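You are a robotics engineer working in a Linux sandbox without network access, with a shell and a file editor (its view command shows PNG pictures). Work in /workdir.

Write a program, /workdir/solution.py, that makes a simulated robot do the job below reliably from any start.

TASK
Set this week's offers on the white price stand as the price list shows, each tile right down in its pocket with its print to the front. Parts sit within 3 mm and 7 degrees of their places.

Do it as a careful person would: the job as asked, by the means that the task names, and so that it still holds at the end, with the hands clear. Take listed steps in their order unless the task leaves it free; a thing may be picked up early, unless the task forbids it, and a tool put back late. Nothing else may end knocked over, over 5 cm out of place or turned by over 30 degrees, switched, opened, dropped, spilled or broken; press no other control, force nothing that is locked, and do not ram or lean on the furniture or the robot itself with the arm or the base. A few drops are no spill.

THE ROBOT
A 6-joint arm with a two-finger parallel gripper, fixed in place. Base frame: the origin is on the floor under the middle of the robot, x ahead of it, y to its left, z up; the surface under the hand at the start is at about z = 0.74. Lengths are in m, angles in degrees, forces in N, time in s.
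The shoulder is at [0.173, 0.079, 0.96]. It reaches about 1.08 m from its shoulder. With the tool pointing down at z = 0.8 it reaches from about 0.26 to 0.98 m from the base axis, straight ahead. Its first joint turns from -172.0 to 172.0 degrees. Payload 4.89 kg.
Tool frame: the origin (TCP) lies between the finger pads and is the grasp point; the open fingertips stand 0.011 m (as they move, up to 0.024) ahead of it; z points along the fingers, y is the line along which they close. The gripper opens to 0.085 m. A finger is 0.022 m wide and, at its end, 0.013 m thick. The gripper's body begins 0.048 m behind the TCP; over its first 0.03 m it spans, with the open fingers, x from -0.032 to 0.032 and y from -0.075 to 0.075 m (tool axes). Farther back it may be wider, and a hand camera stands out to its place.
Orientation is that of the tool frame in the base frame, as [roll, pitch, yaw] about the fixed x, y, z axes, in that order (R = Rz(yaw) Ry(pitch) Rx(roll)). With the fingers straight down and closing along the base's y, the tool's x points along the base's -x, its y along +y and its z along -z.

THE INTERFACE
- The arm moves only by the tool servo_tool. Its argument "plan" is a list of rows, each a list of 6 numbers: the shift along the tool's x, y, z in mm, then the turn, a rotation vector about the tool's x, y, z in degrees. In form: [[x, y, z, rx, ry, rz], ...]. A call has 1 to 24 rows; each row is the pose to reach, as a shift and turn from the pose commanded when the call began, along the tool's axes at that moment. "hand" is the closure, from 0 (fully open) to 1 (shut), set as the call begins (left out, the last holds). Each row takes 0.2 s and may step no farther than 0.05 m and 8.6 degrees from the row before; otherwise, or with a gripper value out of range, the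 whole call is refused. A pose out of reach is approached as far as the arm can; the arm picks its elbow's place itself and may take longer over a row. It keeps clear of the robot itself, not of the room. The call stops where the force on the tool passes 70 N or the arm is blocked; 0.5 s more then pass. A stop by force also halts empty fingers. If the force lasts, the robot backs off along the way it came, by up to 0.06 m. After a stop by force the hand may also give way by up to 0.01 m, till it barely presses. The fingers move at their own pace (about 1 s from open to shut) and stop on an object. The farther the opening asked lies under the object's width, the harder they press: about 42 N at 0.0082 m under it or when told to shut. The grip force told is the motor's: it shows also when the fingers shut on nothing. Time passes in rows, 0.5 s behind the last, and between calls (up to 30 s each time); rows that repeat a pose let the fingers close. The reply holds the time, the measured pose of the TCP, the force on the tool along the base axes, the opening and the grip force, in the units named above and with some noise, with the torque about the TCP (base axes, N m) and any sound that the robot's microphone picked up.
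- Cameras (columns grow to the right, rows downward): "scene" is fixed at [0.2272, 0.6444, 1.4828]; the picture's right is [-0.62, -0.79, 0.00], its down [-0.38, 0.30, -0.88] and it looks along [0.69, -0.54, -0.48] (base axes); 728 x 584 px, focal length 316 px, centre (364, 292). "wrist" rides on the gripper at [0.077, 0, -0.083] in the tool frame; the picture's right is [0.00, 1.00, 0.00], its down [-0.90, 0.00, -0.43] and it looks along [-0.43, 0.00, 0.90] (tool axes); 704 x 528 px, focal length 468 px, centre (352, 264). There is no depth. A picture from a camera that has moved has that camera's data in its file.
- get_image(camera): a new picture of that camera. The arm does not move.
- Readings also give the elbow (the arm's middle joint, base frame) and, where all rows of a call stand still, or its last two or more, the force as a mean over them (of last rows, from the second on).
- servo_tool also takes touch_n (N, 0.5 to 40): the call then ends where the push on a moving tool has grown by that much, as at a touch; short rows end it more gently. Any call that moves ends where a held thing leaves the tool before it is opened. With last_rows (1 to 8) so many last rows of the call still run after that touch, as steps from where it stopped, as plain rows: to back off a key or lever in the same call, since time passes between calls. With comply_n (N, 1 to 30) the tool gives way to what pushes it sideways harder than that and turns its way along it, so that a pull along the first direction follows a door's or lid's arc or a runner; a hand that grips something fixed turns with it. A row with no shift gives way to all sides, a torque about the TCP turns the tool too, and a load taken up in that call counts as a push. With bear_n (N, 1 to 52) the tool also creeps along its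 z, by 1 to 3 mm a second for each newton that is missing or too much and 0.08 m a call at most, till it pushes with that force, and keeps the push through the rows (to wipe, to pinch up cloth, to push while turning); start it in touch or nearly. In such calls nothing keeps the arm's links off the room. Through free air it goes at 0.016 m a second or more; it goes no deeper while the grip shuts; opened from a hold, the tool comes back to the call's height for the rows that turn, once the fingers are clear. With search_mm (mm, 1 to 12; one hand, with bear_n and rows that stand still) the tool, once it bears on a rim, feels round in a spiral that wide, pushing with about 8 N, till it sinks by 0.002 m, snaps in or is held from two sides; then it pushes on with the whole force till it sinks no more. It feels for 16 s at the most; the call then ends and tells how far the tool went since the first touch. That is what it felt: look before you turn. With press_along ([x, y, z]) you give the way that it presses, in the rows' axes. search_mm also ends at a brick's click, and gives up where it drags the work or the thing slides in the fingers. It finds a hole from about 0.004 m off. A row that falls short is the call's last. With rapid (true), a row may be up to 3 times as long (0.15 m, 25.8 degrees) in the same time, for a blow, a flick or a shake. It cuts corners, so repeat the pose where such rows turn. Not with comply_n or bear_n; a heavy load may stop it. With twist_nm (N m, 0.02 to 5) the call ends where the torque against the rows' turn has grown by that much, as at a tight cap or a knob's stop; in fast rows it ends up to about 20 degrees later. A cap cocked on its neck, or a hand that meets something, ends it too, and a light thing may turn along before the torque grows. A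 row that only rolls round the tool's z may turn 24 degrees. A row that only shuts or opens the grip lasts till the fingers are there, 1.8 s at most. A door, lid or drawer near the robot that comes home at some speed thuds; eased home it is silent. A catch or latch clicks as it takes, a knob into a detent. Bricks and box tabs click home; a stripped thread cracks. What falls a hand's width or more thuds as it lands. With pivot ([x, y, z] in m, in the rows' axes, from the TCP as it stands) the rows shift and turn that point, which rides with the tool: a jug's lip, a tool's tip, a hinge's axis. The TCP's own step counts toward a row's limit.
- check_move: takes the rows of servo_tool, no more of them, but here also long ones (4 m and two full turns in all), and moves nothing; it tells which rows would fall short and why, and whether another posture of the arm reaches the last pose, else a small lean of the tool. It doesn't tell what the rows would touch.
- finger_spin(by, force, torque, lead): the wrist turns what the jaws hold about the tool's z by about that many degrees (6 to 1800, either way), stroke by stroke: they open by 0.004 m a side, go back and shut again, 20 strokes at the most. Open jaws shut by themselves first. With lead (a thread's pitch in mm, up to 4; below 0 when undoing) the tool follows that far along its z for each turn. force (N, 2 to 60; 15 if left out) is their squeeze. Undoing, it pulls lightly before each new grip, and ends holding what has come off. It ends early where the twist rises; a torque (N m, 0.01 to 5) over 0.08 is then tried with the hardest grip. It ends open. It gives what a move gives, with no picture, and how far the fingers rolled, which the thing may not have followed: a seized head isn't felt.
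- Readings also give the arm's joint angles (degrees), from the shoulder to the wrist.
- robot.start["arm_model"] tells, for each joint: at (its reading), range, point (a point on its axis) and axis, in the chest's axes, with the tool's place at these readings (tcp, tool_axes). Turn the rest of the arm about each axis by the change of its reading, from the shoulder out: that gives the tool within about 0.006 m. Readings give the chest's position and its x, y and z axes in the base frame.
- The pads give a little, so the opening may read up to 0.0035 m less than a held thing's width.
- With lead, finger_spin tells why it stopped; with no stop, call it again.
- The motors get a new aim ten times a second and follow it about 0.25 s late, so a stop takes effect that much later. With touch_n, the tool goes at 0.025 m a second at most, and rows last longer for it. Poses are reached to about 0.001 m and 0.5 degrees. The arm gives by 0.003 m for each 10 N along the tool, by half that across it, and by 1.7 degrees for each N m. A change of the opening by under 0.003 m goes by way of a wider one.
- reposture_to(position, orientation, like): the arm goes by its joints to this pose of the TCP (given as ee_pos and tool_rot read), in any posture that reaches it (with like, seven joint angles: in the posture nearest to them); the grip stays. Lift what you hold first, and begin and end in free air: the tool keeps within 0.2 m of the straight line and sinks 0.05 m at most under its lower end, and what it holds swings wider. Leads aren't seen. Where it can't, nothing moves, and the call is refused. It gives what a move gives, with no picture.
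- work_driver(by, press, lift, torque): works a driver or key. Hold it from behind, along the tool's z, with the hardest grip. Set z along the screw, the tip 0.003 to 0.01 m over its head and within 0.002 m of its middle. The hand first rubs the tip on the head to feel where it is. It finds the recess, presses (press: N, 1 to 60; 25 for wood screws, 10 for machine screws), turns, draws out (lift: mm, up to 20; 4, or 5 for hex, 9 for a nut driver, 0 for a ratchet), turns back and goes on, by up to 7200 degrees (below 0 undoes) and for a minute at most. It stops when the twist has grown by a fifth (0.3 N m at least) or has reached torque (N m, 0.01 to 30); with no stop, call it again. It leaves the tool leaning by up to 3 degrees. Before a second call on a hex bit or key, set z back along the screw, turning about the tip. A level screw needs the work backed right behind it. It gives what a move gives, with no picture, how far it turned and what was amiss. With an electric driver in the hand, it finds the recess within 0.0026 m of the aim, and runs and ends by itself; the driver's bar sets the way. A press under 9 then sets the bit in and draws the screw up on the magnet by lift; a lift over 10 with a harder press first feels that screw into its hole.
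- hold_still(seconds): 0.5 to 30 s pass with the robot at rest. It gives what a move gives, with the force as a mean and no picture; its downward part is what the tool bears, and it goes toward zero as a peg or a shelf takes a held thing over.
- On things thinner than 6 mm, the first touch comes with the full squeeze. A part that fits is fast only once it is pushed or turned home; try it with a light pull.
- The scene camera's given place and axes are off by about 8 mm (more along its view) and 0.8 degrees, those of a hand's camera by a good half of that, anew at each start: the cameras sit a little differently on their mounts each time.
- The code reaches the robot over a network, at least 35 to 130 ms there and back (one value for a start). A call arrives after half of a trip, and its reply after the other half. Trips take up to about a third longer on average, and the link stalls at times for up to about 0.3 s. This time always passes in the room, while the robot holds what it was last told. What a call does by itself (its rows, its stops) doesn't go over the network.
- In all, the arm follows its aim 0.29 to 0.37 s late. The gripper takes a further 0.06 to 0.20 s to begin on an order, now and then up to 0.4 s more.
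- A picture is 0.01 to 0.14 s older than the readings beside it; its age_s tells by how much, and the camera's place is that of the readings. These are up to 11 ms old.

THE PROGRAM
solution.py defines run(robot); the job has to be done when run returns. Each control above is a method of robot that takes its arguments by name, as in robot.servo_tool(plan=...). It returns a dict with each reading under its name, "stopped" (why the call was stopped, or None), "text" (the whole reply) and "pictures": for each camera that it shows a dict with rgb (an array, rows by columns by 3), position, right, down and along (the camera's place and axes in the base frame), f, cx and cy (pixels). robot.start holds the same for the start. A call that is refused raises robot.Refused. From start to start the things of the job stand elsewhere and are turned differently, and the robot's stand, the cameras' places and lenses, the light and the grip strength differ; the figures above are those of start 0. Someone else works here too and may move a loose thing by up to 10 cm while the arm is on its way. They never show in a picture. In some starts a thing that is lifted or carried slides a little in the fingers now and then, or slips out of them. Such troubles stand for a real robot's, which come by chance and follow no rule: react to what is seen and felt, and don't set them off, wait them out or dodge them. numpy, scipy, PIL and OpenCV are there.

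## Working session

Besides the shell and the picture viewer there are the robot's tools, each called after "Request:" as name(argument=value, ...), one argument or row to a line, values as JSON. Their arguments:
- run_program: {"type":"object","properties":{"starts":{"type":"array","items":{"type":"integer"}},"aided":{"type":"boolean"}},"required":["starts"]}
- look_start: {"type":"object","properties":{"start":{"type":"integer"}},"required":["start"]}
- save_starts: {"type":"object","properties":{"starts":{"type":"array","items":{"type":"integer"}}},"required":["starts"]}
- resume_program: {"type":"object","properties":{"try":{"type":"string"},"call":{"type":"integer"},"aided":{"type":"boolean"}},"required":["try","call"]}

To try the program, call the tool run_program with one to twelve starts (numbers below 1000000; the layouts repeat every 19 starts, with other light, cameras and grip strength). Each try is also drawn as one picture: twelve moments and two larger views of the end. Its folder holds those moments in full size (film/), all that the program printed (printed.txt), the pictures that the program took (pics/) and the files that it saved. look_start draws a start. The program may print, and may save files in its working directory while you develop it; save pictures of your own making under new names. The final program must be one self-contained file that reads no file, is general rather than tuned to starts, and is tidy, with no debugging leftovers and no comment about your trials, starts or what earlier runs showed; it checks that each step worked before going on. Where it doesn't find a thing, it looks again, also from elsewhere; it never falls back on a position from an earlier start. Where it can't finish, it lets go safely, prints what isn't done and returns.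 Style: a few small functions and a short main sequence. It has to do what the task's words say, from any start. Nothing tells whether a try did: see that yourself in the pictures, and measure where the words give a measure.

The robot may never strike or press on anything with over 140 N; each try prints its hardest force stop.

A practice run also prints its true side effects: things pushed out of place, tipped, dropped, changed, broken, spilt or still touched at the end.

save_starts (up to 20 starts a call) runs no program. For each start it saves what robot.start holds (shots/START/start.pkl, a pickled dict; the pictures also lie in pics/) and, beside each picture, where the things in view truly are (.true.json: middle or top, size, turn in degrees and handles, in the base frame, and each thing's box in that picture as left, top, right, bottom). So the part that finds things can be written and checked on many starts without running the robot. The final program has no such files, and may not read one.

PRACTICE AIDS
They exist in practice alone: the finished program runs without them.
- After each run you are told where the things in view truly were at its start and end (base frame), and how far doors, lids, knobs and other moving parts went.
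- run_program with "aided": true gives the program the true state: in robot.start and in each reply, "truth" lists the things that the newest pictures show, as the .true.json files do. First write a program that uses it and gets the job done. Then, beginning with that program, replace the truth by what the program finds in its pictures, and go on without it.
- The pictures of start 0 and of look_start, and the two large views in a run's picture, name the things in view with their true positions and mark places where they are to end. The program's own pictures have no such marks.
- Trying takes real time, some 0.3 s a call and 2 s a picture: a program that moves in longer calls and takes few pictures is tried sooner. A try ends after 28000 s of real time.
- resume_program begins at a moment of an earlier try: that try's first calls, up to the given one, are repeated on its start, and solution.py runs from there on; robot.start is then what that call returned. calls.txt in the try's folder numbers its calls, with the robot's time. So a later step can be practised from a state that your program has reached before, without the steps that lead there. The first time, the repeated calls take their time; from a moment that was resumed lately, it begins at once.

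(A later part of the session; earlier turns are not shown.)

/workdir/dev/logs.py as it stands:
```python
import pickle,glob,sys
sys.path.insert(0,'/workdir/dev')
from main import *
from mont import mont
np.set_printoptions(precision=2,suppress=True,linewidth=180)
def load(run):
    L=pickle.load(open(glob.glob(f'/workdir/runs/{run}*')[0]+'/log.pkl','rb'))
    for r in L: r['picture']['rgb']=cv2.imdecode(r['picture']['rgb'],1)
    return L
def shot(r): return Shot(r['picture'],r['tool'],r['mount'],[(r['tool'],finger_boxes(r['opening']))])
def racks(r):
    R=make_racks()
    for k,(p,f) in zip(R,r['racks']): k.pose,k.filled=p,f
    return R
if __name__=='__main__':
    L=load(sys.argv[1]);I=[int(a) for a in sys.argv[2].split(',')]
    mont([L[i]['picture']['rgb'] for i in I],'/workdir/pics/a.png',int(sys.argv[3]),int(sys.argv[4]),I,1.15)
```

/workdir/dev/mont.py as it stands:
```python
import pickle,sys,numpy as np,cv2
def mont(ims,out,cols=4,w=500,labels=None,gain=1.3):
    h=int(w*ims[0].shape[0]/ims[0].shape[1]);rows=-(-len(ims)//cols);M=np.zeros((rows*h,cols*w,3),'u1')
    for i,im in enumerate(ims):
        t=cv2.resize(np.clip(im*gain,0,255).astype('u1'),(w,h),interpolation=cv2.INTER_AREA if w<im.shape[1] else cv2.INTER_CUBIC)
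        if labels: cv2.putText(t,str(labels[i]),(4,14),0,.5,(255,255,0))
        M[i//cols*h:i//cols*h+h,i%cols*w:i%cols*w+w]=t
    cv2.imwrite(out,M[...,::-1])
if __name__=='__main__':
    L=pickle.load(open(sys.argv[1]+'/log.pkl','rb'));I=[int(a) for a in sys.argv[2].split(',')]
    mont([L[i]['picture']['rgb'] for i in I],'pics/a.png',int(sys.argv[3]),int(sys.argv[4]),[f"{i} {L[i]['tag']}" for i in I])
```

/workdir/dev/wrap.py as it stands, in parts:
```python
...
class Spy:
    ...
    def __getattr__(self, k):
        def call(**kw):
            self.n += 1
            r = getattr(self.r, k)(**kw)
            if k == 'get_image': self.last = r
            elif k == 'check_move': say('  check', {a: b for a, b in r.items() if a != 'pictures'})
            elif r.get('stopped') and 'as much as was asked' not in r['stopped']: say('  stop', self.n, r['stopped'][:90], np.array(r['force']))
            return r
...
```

```bash
cd /workdir/runs; grep -v -E "fit_rack|LIP|check" 021_start0/out.txt | cut -c1-220 | head -90; grep check 021_start0/out.txt | head -2 | cut -c1-900
```

```text
  search_rack 2 stand [ 631.49 -218.41  740.  ] (6s)
  calibrate 7 True [ 0.99 -2.05  4.04  0.24  0.07  0.09] (19s)
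  search_rack 7 digit holder [ 556.93 -554.88  739.8 ] 
  search_rack 8 name holder [588.92  80.32 739.8 ] (5s)
  board_solid 10 [ 808.82 -421.86  835.3   -27.77   28.07  -87.43] None 
  take 11 the digit for step 1, -8 mm from the middle opening 8.0 (12s)
DROP the digit for step 1, -8 mm from the middle [ 542.2 -202.2  990.5]
PRINT Trouble with the digit for step 1, -8 mm from the middle: it is not in the fingers. call 42
  likeliest 18 [ 540.9 -201.   784. ] 3.32 
  fit_loose 18 [ 540.9 -201.   830. ] q 0.9 [  -8.25  -85.12   12.15    0.64    0.99 -179.84] number one tile [-0.  -0.   0.1] tilt 0 (42s)
  locate 18 [ -8.25 -85.12  12.15   0.63  -0.41   0.15] True (62s)
  take 19 the digit for step 1, +34 mm from the middle opening 7.9 (12s)
    PUSH 34.0 True [ 0.   -0.01 -0.2  -0.   -0.    0.03] call 80
  take 21 the digit for step 1, +90 mm from the middle opening 7.9 (12s)
DROP the digit for step 1, +90 mm from the middle [ 529.4 -297.2  850.3]
PRINT Trouble with the digit for step 1, +90 mm from the middle: it is not in the fingers. call 101
  likeliest 28 [ 548.2 -301.5  784. ] 4.37 
  fit_loose 28 [ 528.2 -297.5  830. ] q 0.89 [ 89.93 -87.95  23.85 -38.89   0.05   0.02] number nine tile [-0.1  0.3 -0.4] tilt 39 (30s)
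  locate 28 [ 89.93 -87.95  23.85 -38.89   0.05   0.02] True (50s)
  plans 28 9 34.0 lean 0.73 38.16 stand (3, 0, (170.0, 66.0)) [0. 0. 0. 0. 0. 0.] (5s)
  take 28 the digit for step 1, +90 mm from the middle opening 33.7 (13s)
    PUSH 34.0 True [ 0.57 -0.1  -0.12  0.24 -0.24  0.04] call 141
  likeliest 34 [ 690.1 -227.7  912. ] 1.72 
  fit_loose 34 [ 682.1 -223.7  830. ] q 0.89 [  0.68  64.31 138.16   0.18  -0.24  -0.23] number nine tile [ 0.7 -0.3  0. ] tilt 0 (24s)
  locate 34 [  0.68  64.31 138.16   0.18  -0.24  -0.23] True (40s)
  plans 34 30 8.0 lean 2.44 2.67 stand (0, 89.5, (34.0, 56.0)) [0. 0. 0. 0. 0. 0.] 
  take 34 the digit for step 1, +90 mm from the middle opening 7.9 (10s)
    PUSH 34.0 False [ 0.49  0.21  0.3  -0.2  -0.17  0.05] call 183
  take 36 the digit for step 2, +34 mm from the middle opening 8.1 (13s)
    PUSH 34.0 True [ 0.06  0.06 -0.2  -0.1  -0.2  -0.17] call 207
  take 38 the digit for step 2, +90 mm from the middle opening 8.1 (11s)
    PUSH 34.0 True [ 1.09  0.02 -0.2  -0.3  -0.2   0.06] call 230
  take 40 the digit for step 3, +34 mm from the middle opening 8.1 (11s)
DROP the digit for step 3, +34 mm from the middle [ 634.  -253.6  941.9]
PRINT Trouble with the digit for step 3, +34 mm from the middle: it is not in the fingers. call 250
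  likeliest 47 [ 641.8 -253.1  856. ] 1.86 
  fit_loose 47 [ 633.8 -253.1  830. ] q 0.89 [ 33.63  12.34 107.35 -38.97  -0.21  -0.33] number four tile [0.  0.5 0.1] tilt 39 (37s)
  locate 47 [ 33.63  12.34 107.35 -38.97  -0.21  -0.33] True (56s)
  plans 47 9 34.0 lean 9.7 29.27 stand (2, 33.5, (34.0, 56.0)) [0. 0. 0. 0. 0. 0.] 
  take 47 the digit for step 3, +34 mm from the middle opening 34.0 (12s)
    PUSH 34.0 True [ 0.35 -0.6  -0.49 -0.07 -0.35 -0.12] call 291
  take 49 the digit for step 3, +90 mm from the middle opening 8.1 (12s)
DROP the digit for step 3, +90 mm from the middle [ 573.2 -448.9 1031.6]
PRINT Trouble with the digit for step 3, +90 mm from the middle: it is not in the fingers. call 310
  likeliest 55 [ 589.6 -402.5  752. ] 4.16 
  fit_loose 55 [ 577.6 -434.5  830. ] q 0.9 [215.79 -34.49   4.2   50.99 -92.3  -92.75] number five tile [ 0.7 -0.2 -0. ] tilt 90 (25s)
  locate 55 [215.79 -34.49   4.2  -81.43 -44.99  44.56] True (46s)
  plans 55 0 
PRINT Trouble with the digit for step 3, +90 mm from the middle: the hand has no room to pick it up. call 327
  take 56 the header for step 4, +0 mm from the middle opening 7.7 (10s)
    PUSH 170.0 True [ 0.31  0.89  0.4  -0.1  -0.5  -0.11] call 347
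  take 58 the nameplate for step 1, -86 mm from the middle opening 8.0 (12s)
    PUSH 96.0 True [ 0.79  0.02  0.    0.2  -0.4  -0.07] call 370
  take 60 the nameplate for step 2, -86 mm from the middle opening 8.1 (13s)
    PUSH 96.0 True [ 0.31  0.01  0.2   0.4  -0.4  -0.1 ] call 393
DROP the nameplate for step 3, -86 mm from the middle [580.9  24.2 934.6]
PRINT Trouble with the nameplate for step 3, -86 mm from the middle: it is not in the fingers. call 410
  likeliest 68 [583.2  12.1 836. ] 0.66 
  fit_loose 68 [579.2  24.1 830. ] q 0.91 [-237.92  -67.59   54.4     0.25    0.24    8.39] green tea nameplate [ 0.6 -0.1 -0.2] tilt 0 (26s)
  locate 68 [-237.92  -67.59   54.4     0.25    0.24    8.39] True (46s)
  take 69 the nameplate for step 3, -86 mm from the middle opening 7.9 (12s)
DROP the nameplate for step 3, -86 mm from the middle [ 642.2 -116.4 1042.9]
PRINT Trouble with the nameplate for step 3, -86 mm from the middle: it is not in the fingers. call 443
  likeliest 75 [ 641.4 -118.5  880. ] 0.76 
  fit_loose 75 [ 641.4 -118.5  830. ] q 0.86 [-102.61    4.77  110.1     0.31    0.11    1.76] green tea nameplate [0.8 0.1 0.1] tilt 0 (26s)
  locate 75 [-102.61    4.77  110.1     0.31    0.11    1.76] True (45s)
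  plans 75 19 8.0 lean 12.05 12.16 stand (2, -86.5, (96.0, 56.0)) [0. 0. 0. 0. 0. 0.] 
  take 75 the nameplate for step 3, -86 mm from the middle opening 7.9 (11s)
DROP the nameplate for step 3, -86 mm from the middle [ 644.4  -96.5 1063.9]
PRINT Trouble with the nameplate for step 3, -86 mm from the middle: it is not in the fingers. call 477
  likeliest 81 [627.6 -83.  836. ] 1.33 
  fit_loose 81 [643.6 -99.  830. ] q 0.8 [-127.48    0.2   118.18  148.41   -0.22    0.35] green tea nameplate [ 0.6 -0.3 -0.1] tilt 32 (25s)
  locate 81 [-127.27  -29.13   70.47  -31.59   -0.27   -0.17] True (47s)
  plans 81 15 8.0 lean 36.82 19.64 stand (2, -86.5, (96.0, 56.0)) [0. 0. 0. 0. 0. 0.] 
  take 81 the nameplate for step 3, -86 mm from the middle opening 7.9 (13s)
    PUSH 96.0 True [ 0.82  0.03 -0.1   0.09 -0.66 -0.07] call 521
  likeness 83 34.0 0.98 
  likeness 83 34.0 0.98 
  likeness 83 34.0 0.97 
  likeness 83 34.0 0.98 
  likeness 83 34.0 0.97 
  likeness 83 34.0 0.99 
  likeness 83 170.0 0.97 
  likeness 83 96.0 0.95 
  likeness 83 96.0 0.98 
  likeness 83 96.0 0.98 
  likeliest 89 [ 590.32 -403.81  752.  ] 4.14 
  fit_loose 89 [ 590.32 -407.81  830.  ] q 0.83 [215.57 -34.58   4.28 -81.5  -44.64  44.78] number five tile [ 0.8 -0.1 -0.2] tilt 90 (16s)
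  locate 89 [215.57 -34.58   4.28 -81.5  -44.64  44.78] True (36s)
  plans 89 0 
  check {'stopped': None, 'text': 'every row is in reach', 'every row is in reach': '', 'truth': [{'name': 'price stand', 'centre': [0.628, -0.218, 0.816], 'size': [0.287, 0.2, 0.152], 'yaw': -95.0, 'tilt': 0, 'foot_top_z': [0.74, 0.892]}, {'name': 'six cans nameplate', 'centre': [0.575, 0.134, 0.822], 'size': [0.096, 0.008, 0.056], 'yaw': -87.0, 'tilt': 0, 'foot_top_z': [0.794, 0.85]}, {'name': 'number one tile', 'centre': [0.543, -0.202, 0.78], 'size': [0.034, 0.008, 0.056], 'yaw': -95.0, 'tilt': 0, 'foot_top_z': [0.752, 0.808]}, {'name': 'number two tile', 'centre': [0.539, -0.243, 0.78], 'size': [0.034, 0.008, 0.056], 'yaw': -95.0, 'tilt': 0, 'foot_top_z': [0.752, 0.808]}, {'name': 'number nine tile', 'centre': [0.549, -0.301, 0.785], 'size': [0.034, 0.008, 0.056], 'yaw': -95.0, 'tilt': 39, 'foot_top_z': [0.76, 0.809]}, {'name': 'mint water nameplate', 'centre': [0.525, 0.131, 0.78],
  check {'stopped': None, 'text': 'every row is in reach', 'every row is in reach': '', 'truth': [{'name': 'price stand', 'centre': [0.628, -0.218, 0.816], 'size': [0.287, 0.2, 0.152], 'yaw': -95.0, 'tilt': 0, 'foot_top_z': [0.74, 0.892]}, {'name': 'six cans nameplate', 'centre': [0.575, 0.134, 0.822], 'size': [0.096, 0.008, 0.056], 'yaw': -87.0, 'tilt': 0, 'foot_top_z': [0.794, 0.85]}, {'name': 'number one tile', 'centre': [0.543, -0.202, 0.78], 'size': [0.034, 0.008, 0.056], 'yaw': -95.0, 'tilt': 0, 'foot_top_z': [0.752, 0.808]}, {'name': 'number two tile', 'centre': [0.539, -0.243, 0.78], 'size': [0.034, 0.008, 0.056], 'yaw': -95.0, 'tilt': 0, 'foot_top_z': [0.752, 0.808]}, {'name': 'number nine tile', 'centre': [0.549, -0.301, 0.785], 'size': [0.034, 0.008, 0.056], 'yaw': -95.0, 'tilt': 39, 'foot_top_z':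 [0.76, 0.809]}, {'name': 'mint water nameplate', 'centre': [0.525, 0.131, 0.78],
```

```bash
cd /workdir/runs; grep -n "header" 021_start3/out.txt | head -3; awk '/take.*header/{f=1} f' 021_start3/out.txt | grep -v -E "check" | cut -c1-200 | head -60; grep check 021_start*/out.txt | cut -c1-300 | sort | uniq -c | sort -rn | head -5
```

```text
17:  check {'stopped': None, 'text': 'every row is in reach', 'every row is in reach': '', 'truth': [{'name': 'price stand', 'centre': [0.574, -0.275, 0.816], 'size': [0.287, 0.2, 0.152], 'yaw': -93.0, 'tilt': 0, 'foot_top_z': [0.74, 0.892]}, {'name': 'six cans nameplate', 'centre': [0.573, 0.118, 0.822], 'size': [0.096, 0.008, 0.056], 'yaw': -88.0, 'tilt': 0, 'foot_top_z': [0.794, 0.85]}, {'name': 'number one tile', 'centre': [0.504, -0.262, 0.785], 'size': [0.034, 0.008, 0.056], 'yaw': -93.0, 'tilt': 39, 'foot_top_z': [0.76, 0.809]}, {'name': 'number two tile', 'centre': [0.488, -0.667, 0.78], 'size': [0.034, 0.008, 0.056], 'yaw': -68.0, 'tilt': 0, 'foot_top_z': [0.752, 0.808]}, {'name': 'number nine tile', 'centre': [0.467, -0.481, 0.822], 'size': [0.034, 0.008, 0.056], 'yaw': -68.0, 'tilt': 0, 'foot_top_z': [0.794, 0.85]}, {'name': 'mint water nameplate', 'centre': [0.523, 0.116, 0.78], 'size': [0.096, 0.008, 0.056], 'yaw': -88.0, 'tilt': 0, 'foot_top_z': [0.752, 0.808]}, {'name': 'number three tile', 'centre': [0.438, -0.542, 0.78], 'size': [0.034, 0.008, 0.056], 'yaw': -68.0, 'tilt': 0, 'foot_top_z': [0.752, 0.808]}, {'name': 'number eight tile', 'centre': [0.501, -0.565, 0.822], 'size': [0.034, 0.008, 0.056], 'yaw': -68.0, 'tilt': 0, 'foot_top_z': [0.794, 0.85]}, {'name': 'green tea nameplate', 'centre': [0.577, 0.008, 0.822], 'size': [0.096, 0.008, 0.056], 'yaw': -88.0, 'tilt': 0, 'foot_top_z': [0.794, 0.85]}, {'name': 'number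 four tile', 'centre': [0.518, -0.606, 0.822], 'size': [0.034, 0.008, 0.056], 'yaw': -68.0, 'tilt': 0, 'foot_top_z': [0.794, 0.85]}, {'name': 'number five tile', 'centre': [0.471, -0.625, 0.78], 'size': [0.034, 0.008, 0.056], 'yaw': -68.0, 'tilt': 0, 'foot_top_z': [0.752, 0.808]}, {'name': 'offer header', 'centre': [0.625, 0.065, 0.869], 'size': [0.17, 0.008, 0.066], 'yaw': -88.0, 'tilt': 0, 'foot_top_z': [0.836, 0.902]}, {'name': 'number seven tile', 'centre': [0.421, -0.5, 0.78], 'size': [0.034, 0.008, 0.056], 'yaw': -68.0, 'tilt': 0, 'foot_top_z': [0.752, 0.808]}, {'name': 'digit holder', 'centre': [0.488, -0.57, 0.774], 'size': [0.232, 0.1, 0.068], 'yaw': -68.0, 'tilt': 0, 'foot_top_z': [0.74, 0.808]}, {'name': 'number zero tile', 'centre': [0.454, -0.583, 0.78], 'size': [0.034, 0.008, 0.056], 'yaw': -68.0, 'tilt': 0, 'foot_top_z': [0.752, 0.808]}, {'name': 'number six tile', 'centre': [0.535, -0.648, 0.822], 'size': [0.034, 0.008, 0.056], 'yaw': -68.0, 'tilt': 0, 'foot_top_z': [0.794, 0.85]}]}
18:  check {'stopped': None, 'text': 'every row is in reach', 'every row is in reach': '', 'truth': [{'name': 'price stand', 'centre': [0.574, -0.275, 0.816], 'size': [0.287, 0.2, 0.152], 'yaw': -93.0, 'tilt': 0, 'foot_top_z': [0.74, 0.892]}, {'name': 'six cans nameplate', 'centre': [0.573, 0.118, 0.822], 'size': [0.096, 0.008, 0.056], 'yaw': -88.0, 'tilt': 0, 'foot_top_z': [0.794, 0.85]}, {'name': 'number one tile', 'centre': [0.504, -0.262, 0.785], 'size': [0.034, 0.008, 0.056], 'yaw': -93.0, 'tilt': 39, 'foot_top_z': [0.76, 0.809]}, {'name': 'number two tile', 'centre': [0.488, -0.667, 0.78], 'size': [0.034, 0.008, 0.056], 'yaw': -68.0, 'tilt': 0, 'foot_top_z': [0.752, 0.808]}, {'name': 'number nine tile', 'centre': [0.467, -0.481, 0.822], 'size': [0.034, 0.008, 0.056], 'yaw':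 -68.0, 'tilt': 0, 'foot_top_z': [0.794, 0.85]}, {'name': 'mint water nameplate', 'centre': [0.523, 0.116, 0.78], 'size': [0.096, 0.008, 0.056], 'yaw': -88.0, 'tilt': 0, 'foot_top_z': [0.752, 0.808]}, {'name': 'number three tile', 'centre': [0.438, -0.542, 0.78], 'size': [0.034, 0.008, 0.056], 'yaw': -68.0, 'tilt': 0, 'foot_top_z': [0.752, 0.808]}, {'name': 'number eight tile', 'centre': [0.501, -0.565, 0.822], 'size': [0.034, 0.008, 0.056], 'yaw': -68.0, 'tilt': 0, 'foot_top_z': [0.794, 0.85]}, {'name': 'green tea nameplate', 'centre': [0.577, 0.008, 0.822], 'size': [0.096, 0.008, 0.056], 'yaw': -88.0, 'tilt': 0, 'foot_top_z': [0.794, 0.85]}, {'name': 'number four tile', 'centre': [0.518, -0.606, 0.822], 'size': [0.034, 0.008, 0.056], 'yaw': -68.0, 'tilt': 0, 'foot_top_z': [0.794, 0.85]}, {'name': 'number five tile', 'centre': [0.471, -0.625, 0.78], 'size': [0.034, 0.008, 0.056], 'yaw': -68.0, 'tilt': 0, 'foot_top_z': [0.752, 0.808]}, {'name': 'offer header', 'centre': [0.625, 0.065, 0.869], 'size': [0.17, 0.008, 0.066], 'yaw': -88.0, 'tilt': 0, 'foot_top_z': [0.836, 0.902]}, {'name': 'number seven tile', 'centre': [0.421, -0.5, 0.78], 'size': [0.034, 0.008, 0.056], 'yaw': -68.0, 'tilt': 0, 'foot_top_z': [0.752, 0.808]}, {'name': 'digit holder', 'centre': [0.488, -0.57, 0.774], 'size': [0.232, 0.1, 0.068], 'yaw': -68.0, 'tilt': 0, 'foot_top_z': [0.74, 0.808]}, {'name': 'number zero tile', 'centre': [0.454, -0.583, 0.78], 'size': [0.034, 0.008, 0.056], 'yaw': -68.0, 'tilt': 0, 'foot_top_z': [0.752, 0.808]}, {'name': 'number six tile', 'centre': [0.535, -0.648, 0.822], 'size': [0.034, 0.008, 0.056], 'yaw': -68.0, 'tilt': 0, 'foot_top_z': [0.794, 0.85]}]}
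37:  check {'stopped': None, 'text': 'every row is in reach', 'every row is in reach': '', 'truth': [{'name': 'price stand', 'centre': [0.574, -0.275, 0.816], 'size': [0.287, 0.2, 0.152], 'yaw': -93.0, 'tilt': 0, 'foot_top_z': [0.74, 0.892]}, {'name': 'six cans nameplate', 'centre': [0.573, 0.118, 0.822], 'size': [0.096, 0.008, 0.056], 'yaw': -88.0, 'tilt': 0, 'foot_top_z': [0.794, 0.85]}, {'name': 'number one tile', 'centre': [0.489, -0.262, 0.78], 'size': [0.034, 0.008, 0.056], 'yaw': -93.0, 'tilt': 0, 'foot_top_z': [0.752, 0.808]}, {'name': 'number two tile', 'centre': [0.486, -0.303, 0.78], 'size': [0.034, 0.008, 0.056], 'yaw': -93.0, 'tilt': 0, 'foot_top_z': [0.752, 0.808]}, {'name': 'number nine tile', 'centre': [0.498, -0.36, 0.785], 'size': [0.034, 0.008, 0.056], 'yaw': -93.0, 'tilt': 39, 'foot_top_z': [0.76, 0.809]}, {'name': 'mint water nameplate', 'centre': [0.523, 0.116, 0.78], 'size': [0.096, 0.008, 0.056], 'yaw': -88.0, 'tilt': 0, 'foot_top_z': [0.752, 0.808]}, {'name': 'number three tile', 'centre': [0.438, -0.542, 0.78], 'size': [0.034, 0.008, 0.056], 'yaw': -68.0, 'tilt': 0, 'foot_top_z': [0.752, 0.808]}, {'name': 'number eight tile', 'centre': [0.501, -0.565, 0.822], 'size': [0.034, 0.008, 0.056], 'yaw': -68.0, 'tilt': 0, 'foot_top_z': [0.794, 0.85]}, {'name': 'green tea nameplate', 'centre': [0.577, 0.008, 0.822], 'size': [0.096, 0.008, 0.056], 'yaw': -88.0, 'tilt': 0, 'foot_top_z': [0.794, 0.85]}, {'name': 'number four tile', 'centre': [0.518, -0.606, 0.822], 'size': [0.034, 0.008, 0.056], 'yaw': -68.0, 'tilt': 0, 'foot_top_z': [0.794, 0.85]}, {'name': 'number five tile', 'centre': [0.471, -0.625, 0.78], 'size': [0.034, 0.008, 0.056], 'yaw': -68.0, 'tilt': 0, 'foot_top_z': [0.752, 0.808]}, {'name': 'offer header', 'centre': [0.625, 0.065, 0.869], 'size':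 [0.17, 0.008, 0.066], 'yaw': -88.0, 'tilt': 0, 'foot_top_z': [0.836, 0.902]}, {'name': 'number seven tile', 'centre': [0.421, -0.5, 0.78], 'size': [0.034, 0.008, 0.056], 'yaw': -68.0, 'tilt': 0, 'foot_top_z': [0.752, 0.808]}, {'name': 'number zero tile', 'centre': [0.454, -0.583, 0.78], 'size': [0.034, 0.008, 0.056], 'yaw': -68.0, 'tilt': 0, 'foot_top_z': [0.752, 0.808]}, {'name': 'number six tile', 'centre': [0.535, -0.648, 0.822], 'size': [0.034, 0.008, 0.056], 'yaw': -68.0, 'tilt': 0, 'foot_top_z': [0.794, 0.85]}, {'name': 'digit holder', 'centre': [0.488, -0.57, 0.774], 'size': [0.232, 0.1, 0.068], 'yaw': -68.0, 'tilt': 0, 'foot_top_z': [0.74, 0.808]}]}
  take 112 the header for step 4, +0 mm from the middle opening 8.1 (9s)
  fit_rack 113 stand [0.45 0.23 0.06] 0.88 
PRINT Trouble with the header for step 4, +0 mm from the middle: something was in the way. call 738
  likeliest 118 [ 536.5 -266.4  828. ] 0.87 
  fit_loose 118 [ 632.5 -278.4  830. ] q 0.95 [ -9.62 -75.85  53.11 -49.16 -27.03  11.5 ] offer header [-0.  -0.1  0.3] tilt 124 (28s)
  locate 118 [ -9.62 -75.85  53.11 -49.16 -27.03  11.5 ] False (44s)
  plans 118 18 66.0 lean 35.14 57.99 name holder (2, 0, (170.0, 66.0)) [ 33.   0.  85.  -0. -90.  -0.] 
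  take 118 the header for step 4, +0 mm from the middle opening 66.2 (17s)
  fit_rack 119 name  [0.15 0.15 0.09] 0.94 
    LIP 170.0 False [ 0.58 -3.7  14.46  1.01 -0.31 -0.2 ] call 776
    PUSH 170.0 True [ 0.32  0.16  0.02  0.71 -0.31 -0.2 ] call 780
  likeliest 125 [624.7  64.1 956. ] 1.03 
  fit_loose 125 [608.7  64.1 830. ] q 0.84 [-374.51   27.73  180.88   -3.92   89.92    3.89] offer header [-0.  -0.1  0. ] tilt 90 (33s)
  locate 125 [-374.51   27.73  180.88 -124.72   -5.44 -124.77] True (53s)
  plans 125 48 8.0 lean 46.03 43.95 stand (3, 0, (170.0, 66.0)) [0. 0. 0. 0. 0. 0.] 
  take 125 the header for step 4, +0 mm from the middle opening 8.4 (11s)
  fit_rack 126 stand [-0.06 -0.46 -0.02] 0.83 
    LIP 170.0 False [ 0.68 -5.78 34.38  0.29  0.05 -0.08] call 819
    PUSH 170.0 False [ 0.22  0.5  14.    0.29  0.05 -0.08] call 823
    LIP 170.0 False [-0.08 -4.61 13.9   0.36  0.05 -0.15] call 827
    PUSH 170.0 False [-1.3   0.71 14.    0.29  0.05 -0.18] call 831
    LIP 170.0 False [ 0.46 -4.5  13.91  0.29 -0.05 -0.08] call 835
    PUSH 170.0 False [-0.02  1.19 14.19  0.29  0.05 -0.08] call 839
    LIP 170.0 False [ 0.21 -4.5  14.09  0.36  0.05 -0.15] call 843
    PUSH 170.0 False [ 1.04  0.05 14.    0.29  0.05 -0.08] call 847
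    LIP 170.0 False [ 0.7  -4.48 14.    0.29  0.05 -0.18] call 851
    PUSH 170.0 False [ 0.37 -0.04 14.    0.58  0.05 -0.16] call 855
    LIP 170.0 False [ 0.51 -5.02 14.12  0.29 -0.25 -0.18] call 859
    PUSH 170.0 False [-0.21  2.25 13.8   0.29 -0.25 -0.18] call 863
    LIP 170.0 False [ 0.79 -4.18 13.98  0.29  0.05 -0.18] call 867
    PUSH 170.0 False [-0.27 -1.32 14.    0.36  0.05 -0.25] call 871
    LIP 170.0 False [ 0.16 -3.81 13.9   0.29  0.05 -0.18] call 875
    PUSH 170.0 False [-1.69  0.49 13.9   0.29  0.05 -0.18] call 879
    LIP 170.0 False [ 0.12 -4.82 14.    0.29  0.05 -0.18] call 883
    PUSH 170.0 False [ 1.8   0.89 14.2   0.29  0.05 -0.18] call 887
PRINT Trouble with the header for step 4, +0 mm from the middle: it did not go into the pocket. call 888
  likeliest 131 [ 637.8 -258.   956. ] 0.38 
  fit_loose 131 [ 637.8 -278.   830. ] q 0.8 [  3.06  64.54 172.06  -0.1   -0.32 179.85] offer header [ 0.4  0.9 -0.2] tilt 0 (32s)
  locate 131 [  3.06  64.54 172.06   0.2   -0.06  -0.15] True (49s)
  plans 131 39 8.0 lean 0.97 0.89 stand (3, 0, (170.0, 66.0)) [0. 0. 0. 0. 0. 0.] 
  take 131 the header for step 4, +0 mm from the middle opening 7.7 (8s)
  fit_rack 132 stand [0.08 0.1  0.  ] 0.89 
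PRINT Trouble with the header for step 4, +0 mm from the middle: something was in the way. call 922
  likeliest 137 [ 540.6 -269.   828. ] 0.88 
  fit_loose 137 [ 632.6 -277.   830. ] q 0.95 [ -5.06 -73.18  55.23 -48.99 -28.    11.96] offer header [0.2 0.  0.4] tilt 124 (26s)
  locate 137 [ -5.06 -73.18  55.23 -48.99 -28.    11.96] False (42s)
  plans 137 15 66.0 lean 34.94 56.89 name holder (2, 0, (170.0, 66.0)) [ 33.   0.  85.  -0. -90.  -0.] 
  take 137 the header for step 4, +0 mm from the middle opening 66.0 (18s)
  fit_rack 138 name  [ 0.14 -0.04 -0.  ] 0.91 
    LIP 170.0 False [ 0.25 -5.4  14.04  0.91 -0.37  0.02] call 960
    PUSH 170.0 True [ 0.31  0.2   0.3   0.91 -0.32  0.01] call 964
  likeliest 144 [624.6  63.9 956. ] 1.04 
  fit_loose 144 [608.6  63.9 830. ] q 0.85 [-308.81   34.01  180.9   124.54    5.67 -124.54] offer header [ 0.9 -0.1 -0. ] tilt 90 (33s)
  locate 144 [-374.53   27.94  180.91 -124.6    -5.82 -124.6 ] True (53s)
  plans 144 48 8.0 lean 48.64 41.36 stand (3, 0, (170.0, 66.0)) [0. 0. 0. 0. 0. 0.] 
  take 144 the header for step 4, +0 mm from the middle opening 8.2 (20s)
  fit_rack 145 stand [-0.    0.03 -0.05] 0.91 
PRINT Trouble with the header for step 4, +0 mm from the middle: something was in the way. call 1002
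  likeliest 150 [ 539.1 -271.1  828. ] 0.89 
  fit_loose 150 [ 631.1 -291.1  830. ] q 0.95 [-39.78 -29.94  90.72 126.34  14.33  33.53] offer header [0.1 0.6 0.5] tilt 124 (25s)
     60 021_start3/out.txt:  check {'stopped': None, 'text': 'every row is in reach', 'every row is in reach': '', 'truth': [{'name': 'price stand', 'centre': [0.574, -0.275, 0.816], 'size': [0.287, 0.2, 0.152], 'yaw': -93.0, 'tilt': 0, 'foot_top_z': [0.74, 0.892]}, {'name': 'six cans nameplate', 'centre': 
     10 021_start0/out.txt:  check {'stopped': None, 'text': 'every row is in reach', 'every row is in reach': '', 'truth': [{'name': 'price stand', 'centre': [0.628, -0.218, 0.816], 'size': [0.287, 0.2, 0.152], 'yaw': -95.0, 'tilt': 0, 'foot_top_z': [0.74, 0.892]}, {'name': 'six cans nameplate', 'centre': 
```

```bash
cd /workdir/runs/021_start3; sed -n 728,742p calls.txt | cut -c1-260; ls pics | wc -l; sed -i "s/elif k == 'check_move': say('  check', {a: b for a, b in r.items() if a != 'pictures'})/elif k == 'check_move': r['text'] == 'every row is in reach' or say('  check', r['text'][:300])/" /workdir/dev/wrap.py; grep -h "^  check" ../021_start*/out.txt | cut -c1-120 | sort | uniq -c; cd /workdir/dev; python3 logs.py 021_start3 112,113,114,116 2 600
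```

```text
728 1843.6 s get_image
729 1848.5 s servo_tool
730 1849.8 s servo_tool
731 1852.8 s servo_tool
732 1854.6 s servo_tool
733 1856.1 s servo_tool
734 1858.1 s servo_tool
735 1861.0 s servo_tool
736 1861.1 s get_image
737 1866.0 s servo_tool
738 1867.6 s servo_tool
739 1868.7 s servo_tool
740 1870.1 s servo_tool
741 1872.4 s servo_tool
742 1873.6 s servo_tool
690
     70   check {'stopped': None, 'text': 'every row is in reach', 'every row is in reach': '', 'truth': [{'name': 'price stand'
```

View /workdir/pics/a.png

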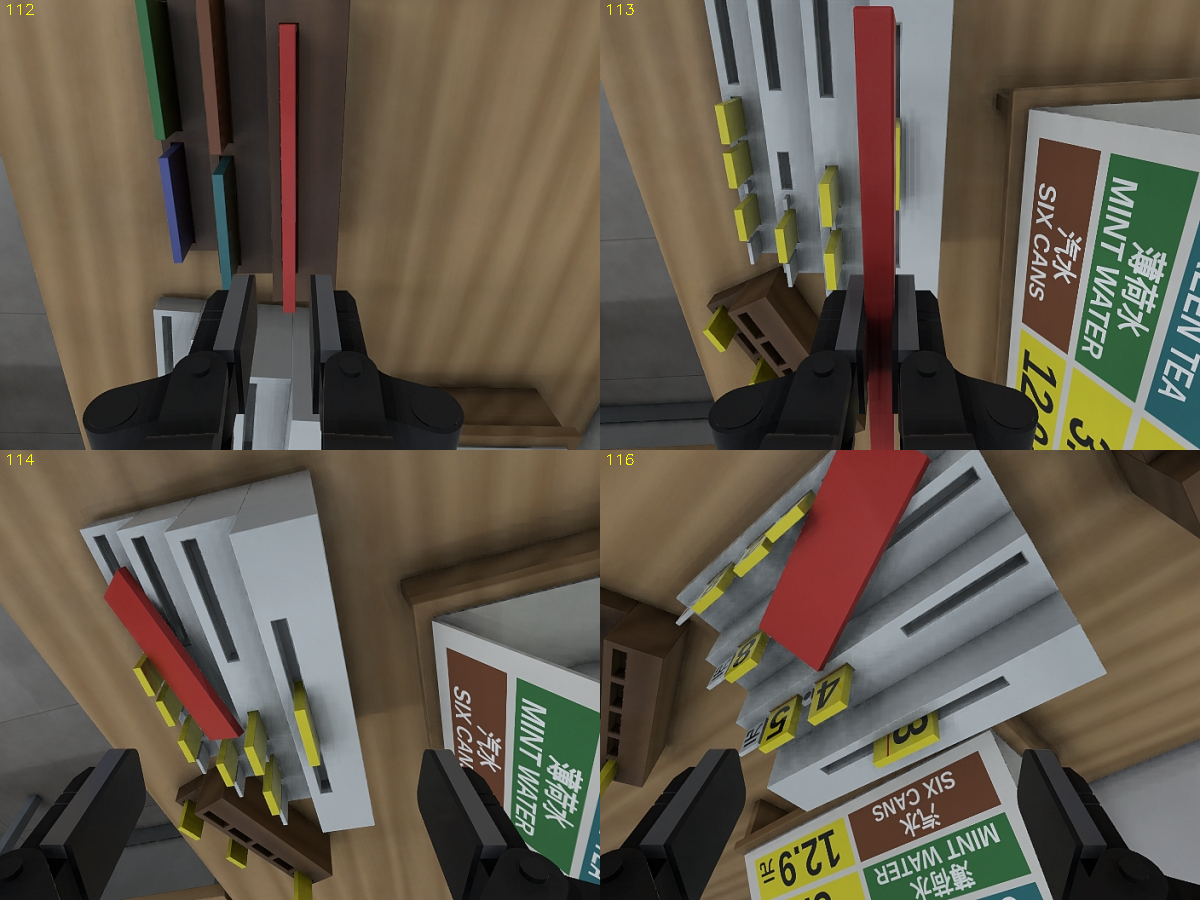

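```bash
cd /workdir/runs/021_start3; awk '/DROP the digit for step 2/{f=1} /take.*step 2, \+90/{f=0} f' out.txt | grep -E "locate|plans|PRINT|DROP|PUSH|LIP" | cut -c1-170 | head -64
```

```text
DROP the digit for step 2, +34 mm from the middle [ 534.5 -306.5 1011.2]
PRINT Trouble with the digit for step 2, +34 mm from the middle: it is not in the fingers. call 229
  locate 44 [ 31.54 -35.57  84.97   2.9  -89.89   2.01] True (59s)
  plans 44 24 8.0 lean 0.81 0.5 stand (3, 0, (170.0, 66.0)) [ 28.   0.  17.  -0. -90.  -0.] 
DROP the digit for step 2, +34 mm from the middle [ 534.7 -274.7  982.4]
PRINT Trouble with the digit for step 2, +34 mm from the middle: it is not in the fingers. call 262
  locate 50 [ 30.07 -36.48  85.15   3.02 -89.88   2.52] True (52s)
  plans 50 24 8.0 lean 1.16 1.2 stand (3, 0, (170.0, 66.0)) [ 28.   0.  17.  -0. -90.  -0.] 
    LIP 34.0 False [ 0.38 -4.36 14.3   0.4   0.2   0.09] call 297
    PUSH 34.0 True [-0.4   0.68 -0.2   0.5   0.2   0.09] call 301
  locate 56 [ 27.77  64.81 154.67   1.42 -90.19  -1.3 ] True (40s)
  plans 56 24 8.0 lean 2.46 1.56 stand (3, 0, (170.0, 66.0)) [ 28.   0.  17.  -0. -90.  -0.] 
    LIP 34.0 False [-0.5  -4.75 13.14  0.4   0.06  0.09] call 336
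    PUSH 34.0 True [ 0.17  0.62 -0.09  0.3  -0.04  0.09] call 340
  locate 62 [ 28.06  64.75 154.86   1.2  -90.02  -0.89] True (41s)
  plans 62 24 8.0 lean 1.34 0.13 stand (3, 0, (170.0, 66.0)) [ 28.   0.  17.  -0. -90.  -0.] 
    LIP 34.0 False [ 0.15 -4.23 14.13  0.3   0.07 -0.03] call 374
    PUSH 34.0 True [ 0.81  0.02 -0.2   0.3   0.07 -0.03] call 378
  locate 68 [ 28.68  63.81 155.05   0.73 -90.13  -0.86] True (38s)
  plans 68 24 8.0 lean 1.46 1.19 stand (3, 0, (170.0, 66.0)) [ 28.   0.  17.  -0. -90.  -0.] 
    LIP 34.0 False [ 0.54 -4.61 13.8   0.4   0.01 -0.1 ] call 412
    PUSH 34.0 True [ 0.34  0.65  0.2   0.6   0.01 -0.1 ] call 416
  locate 74 [ 28.38  64.63 154.84   1.3  -90.03  -1.42] True (40s)
  plans 74 24 8.0 lean 2.35 1.62 stand (3, 0, (170.0, 66.0)) [ 28.   0.  17.  -0. -90.  -0.] 
    LIP 34.0 False [-0.03 -4.28 13.71  0.6  -0.02 -0.04] call 452
    PUSH 34.0 True [-0.38  0.11  0.1   0.6  -0.02 -0.04] call 456
  locate 80 [ 27.61  64.1  155.19   0.88 -90.12  -0.95] True (32s)
  plans 80 24 8.0 lean 1.83 1.53 stand (3, 0, (170.0, 66.0)) [ 28.   0.  17.  -0. -90.  -0.] 
    LIP 34.0 False [-0.23 -4.4  13.93  0.6  -0.03 -0.08] call 491
    PUSH 34.0 True [-0.11  0.51 -0.1   0.6  -0.03 -0.08] call 495
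  locate 86 [ 27.38  64.41 155.03   0.69 -90.08  -0.78] True (34s)
  plans 86 24 8.0 lean 1.0 0.44 stand (3, 0, (170.0, 66.0)) [ 28.   0.  17.  -0. -90.  -0.] 
    LIP 34.0 False [ 0.02 -4.23 14.09  0.8  -0.04 -0.21] call 530
    PUSH 34.0 True [-0.36  0.58 -0.3   0.7  -0.04 -0.11] call 534
  locate 92 [ 27.82  64.61 155.03   1.26 -90.21  -1.43] True (34s)
  plans 92 24 8.0 lean 1.95 0.72 stand (3, 0, (170.0, 66.0)) [ 28.   0.  17.  -0. -90.  -0.] 
    LIP 34.0 False [-0.09 -4.16 13.89  0.6   0.02 -0.2 ] call 569
    PUSH 34.0 True [ 0.21  0.66 -0.3   0.6  -0.08 -0.2 ] call 573
  locate 98 [ 27.92  64.7  155.11   1.17 -90.07  -1.43] True (35s)
  plans 98 24 8.0 lean 2.76 2.28 stand (3, 0, (170.0, 66.0)) [ 28.   0.  17.  -0. -90.  -0.] 
    LIP 34.0 False [ 0.38 -4.44 14.15  0.6  -0.18 -0.31] call 610
    PUSH 34.0 True [ 0.22  0.06 -0.2   0.6  -0.18 -0.31] call 614
  locate 104 [ 27.96  63.63 154.95   0.   -90.15  -0.52] True (32s)
  plans 104 24 8.0 lean 2.39 2.22 stand (3, 0, (170.0, 66.0)) [ 28.   0.  17.  -0. -90.  -0.] 
    LIP 34.0 False [ 0.29 -5.08 14.18  0.4  -0.28 -0.36] call 650
    PUSH 34.0 True [ 0.17  0.44 -0.2   0.3  -0.28 -0.36] call 654
```

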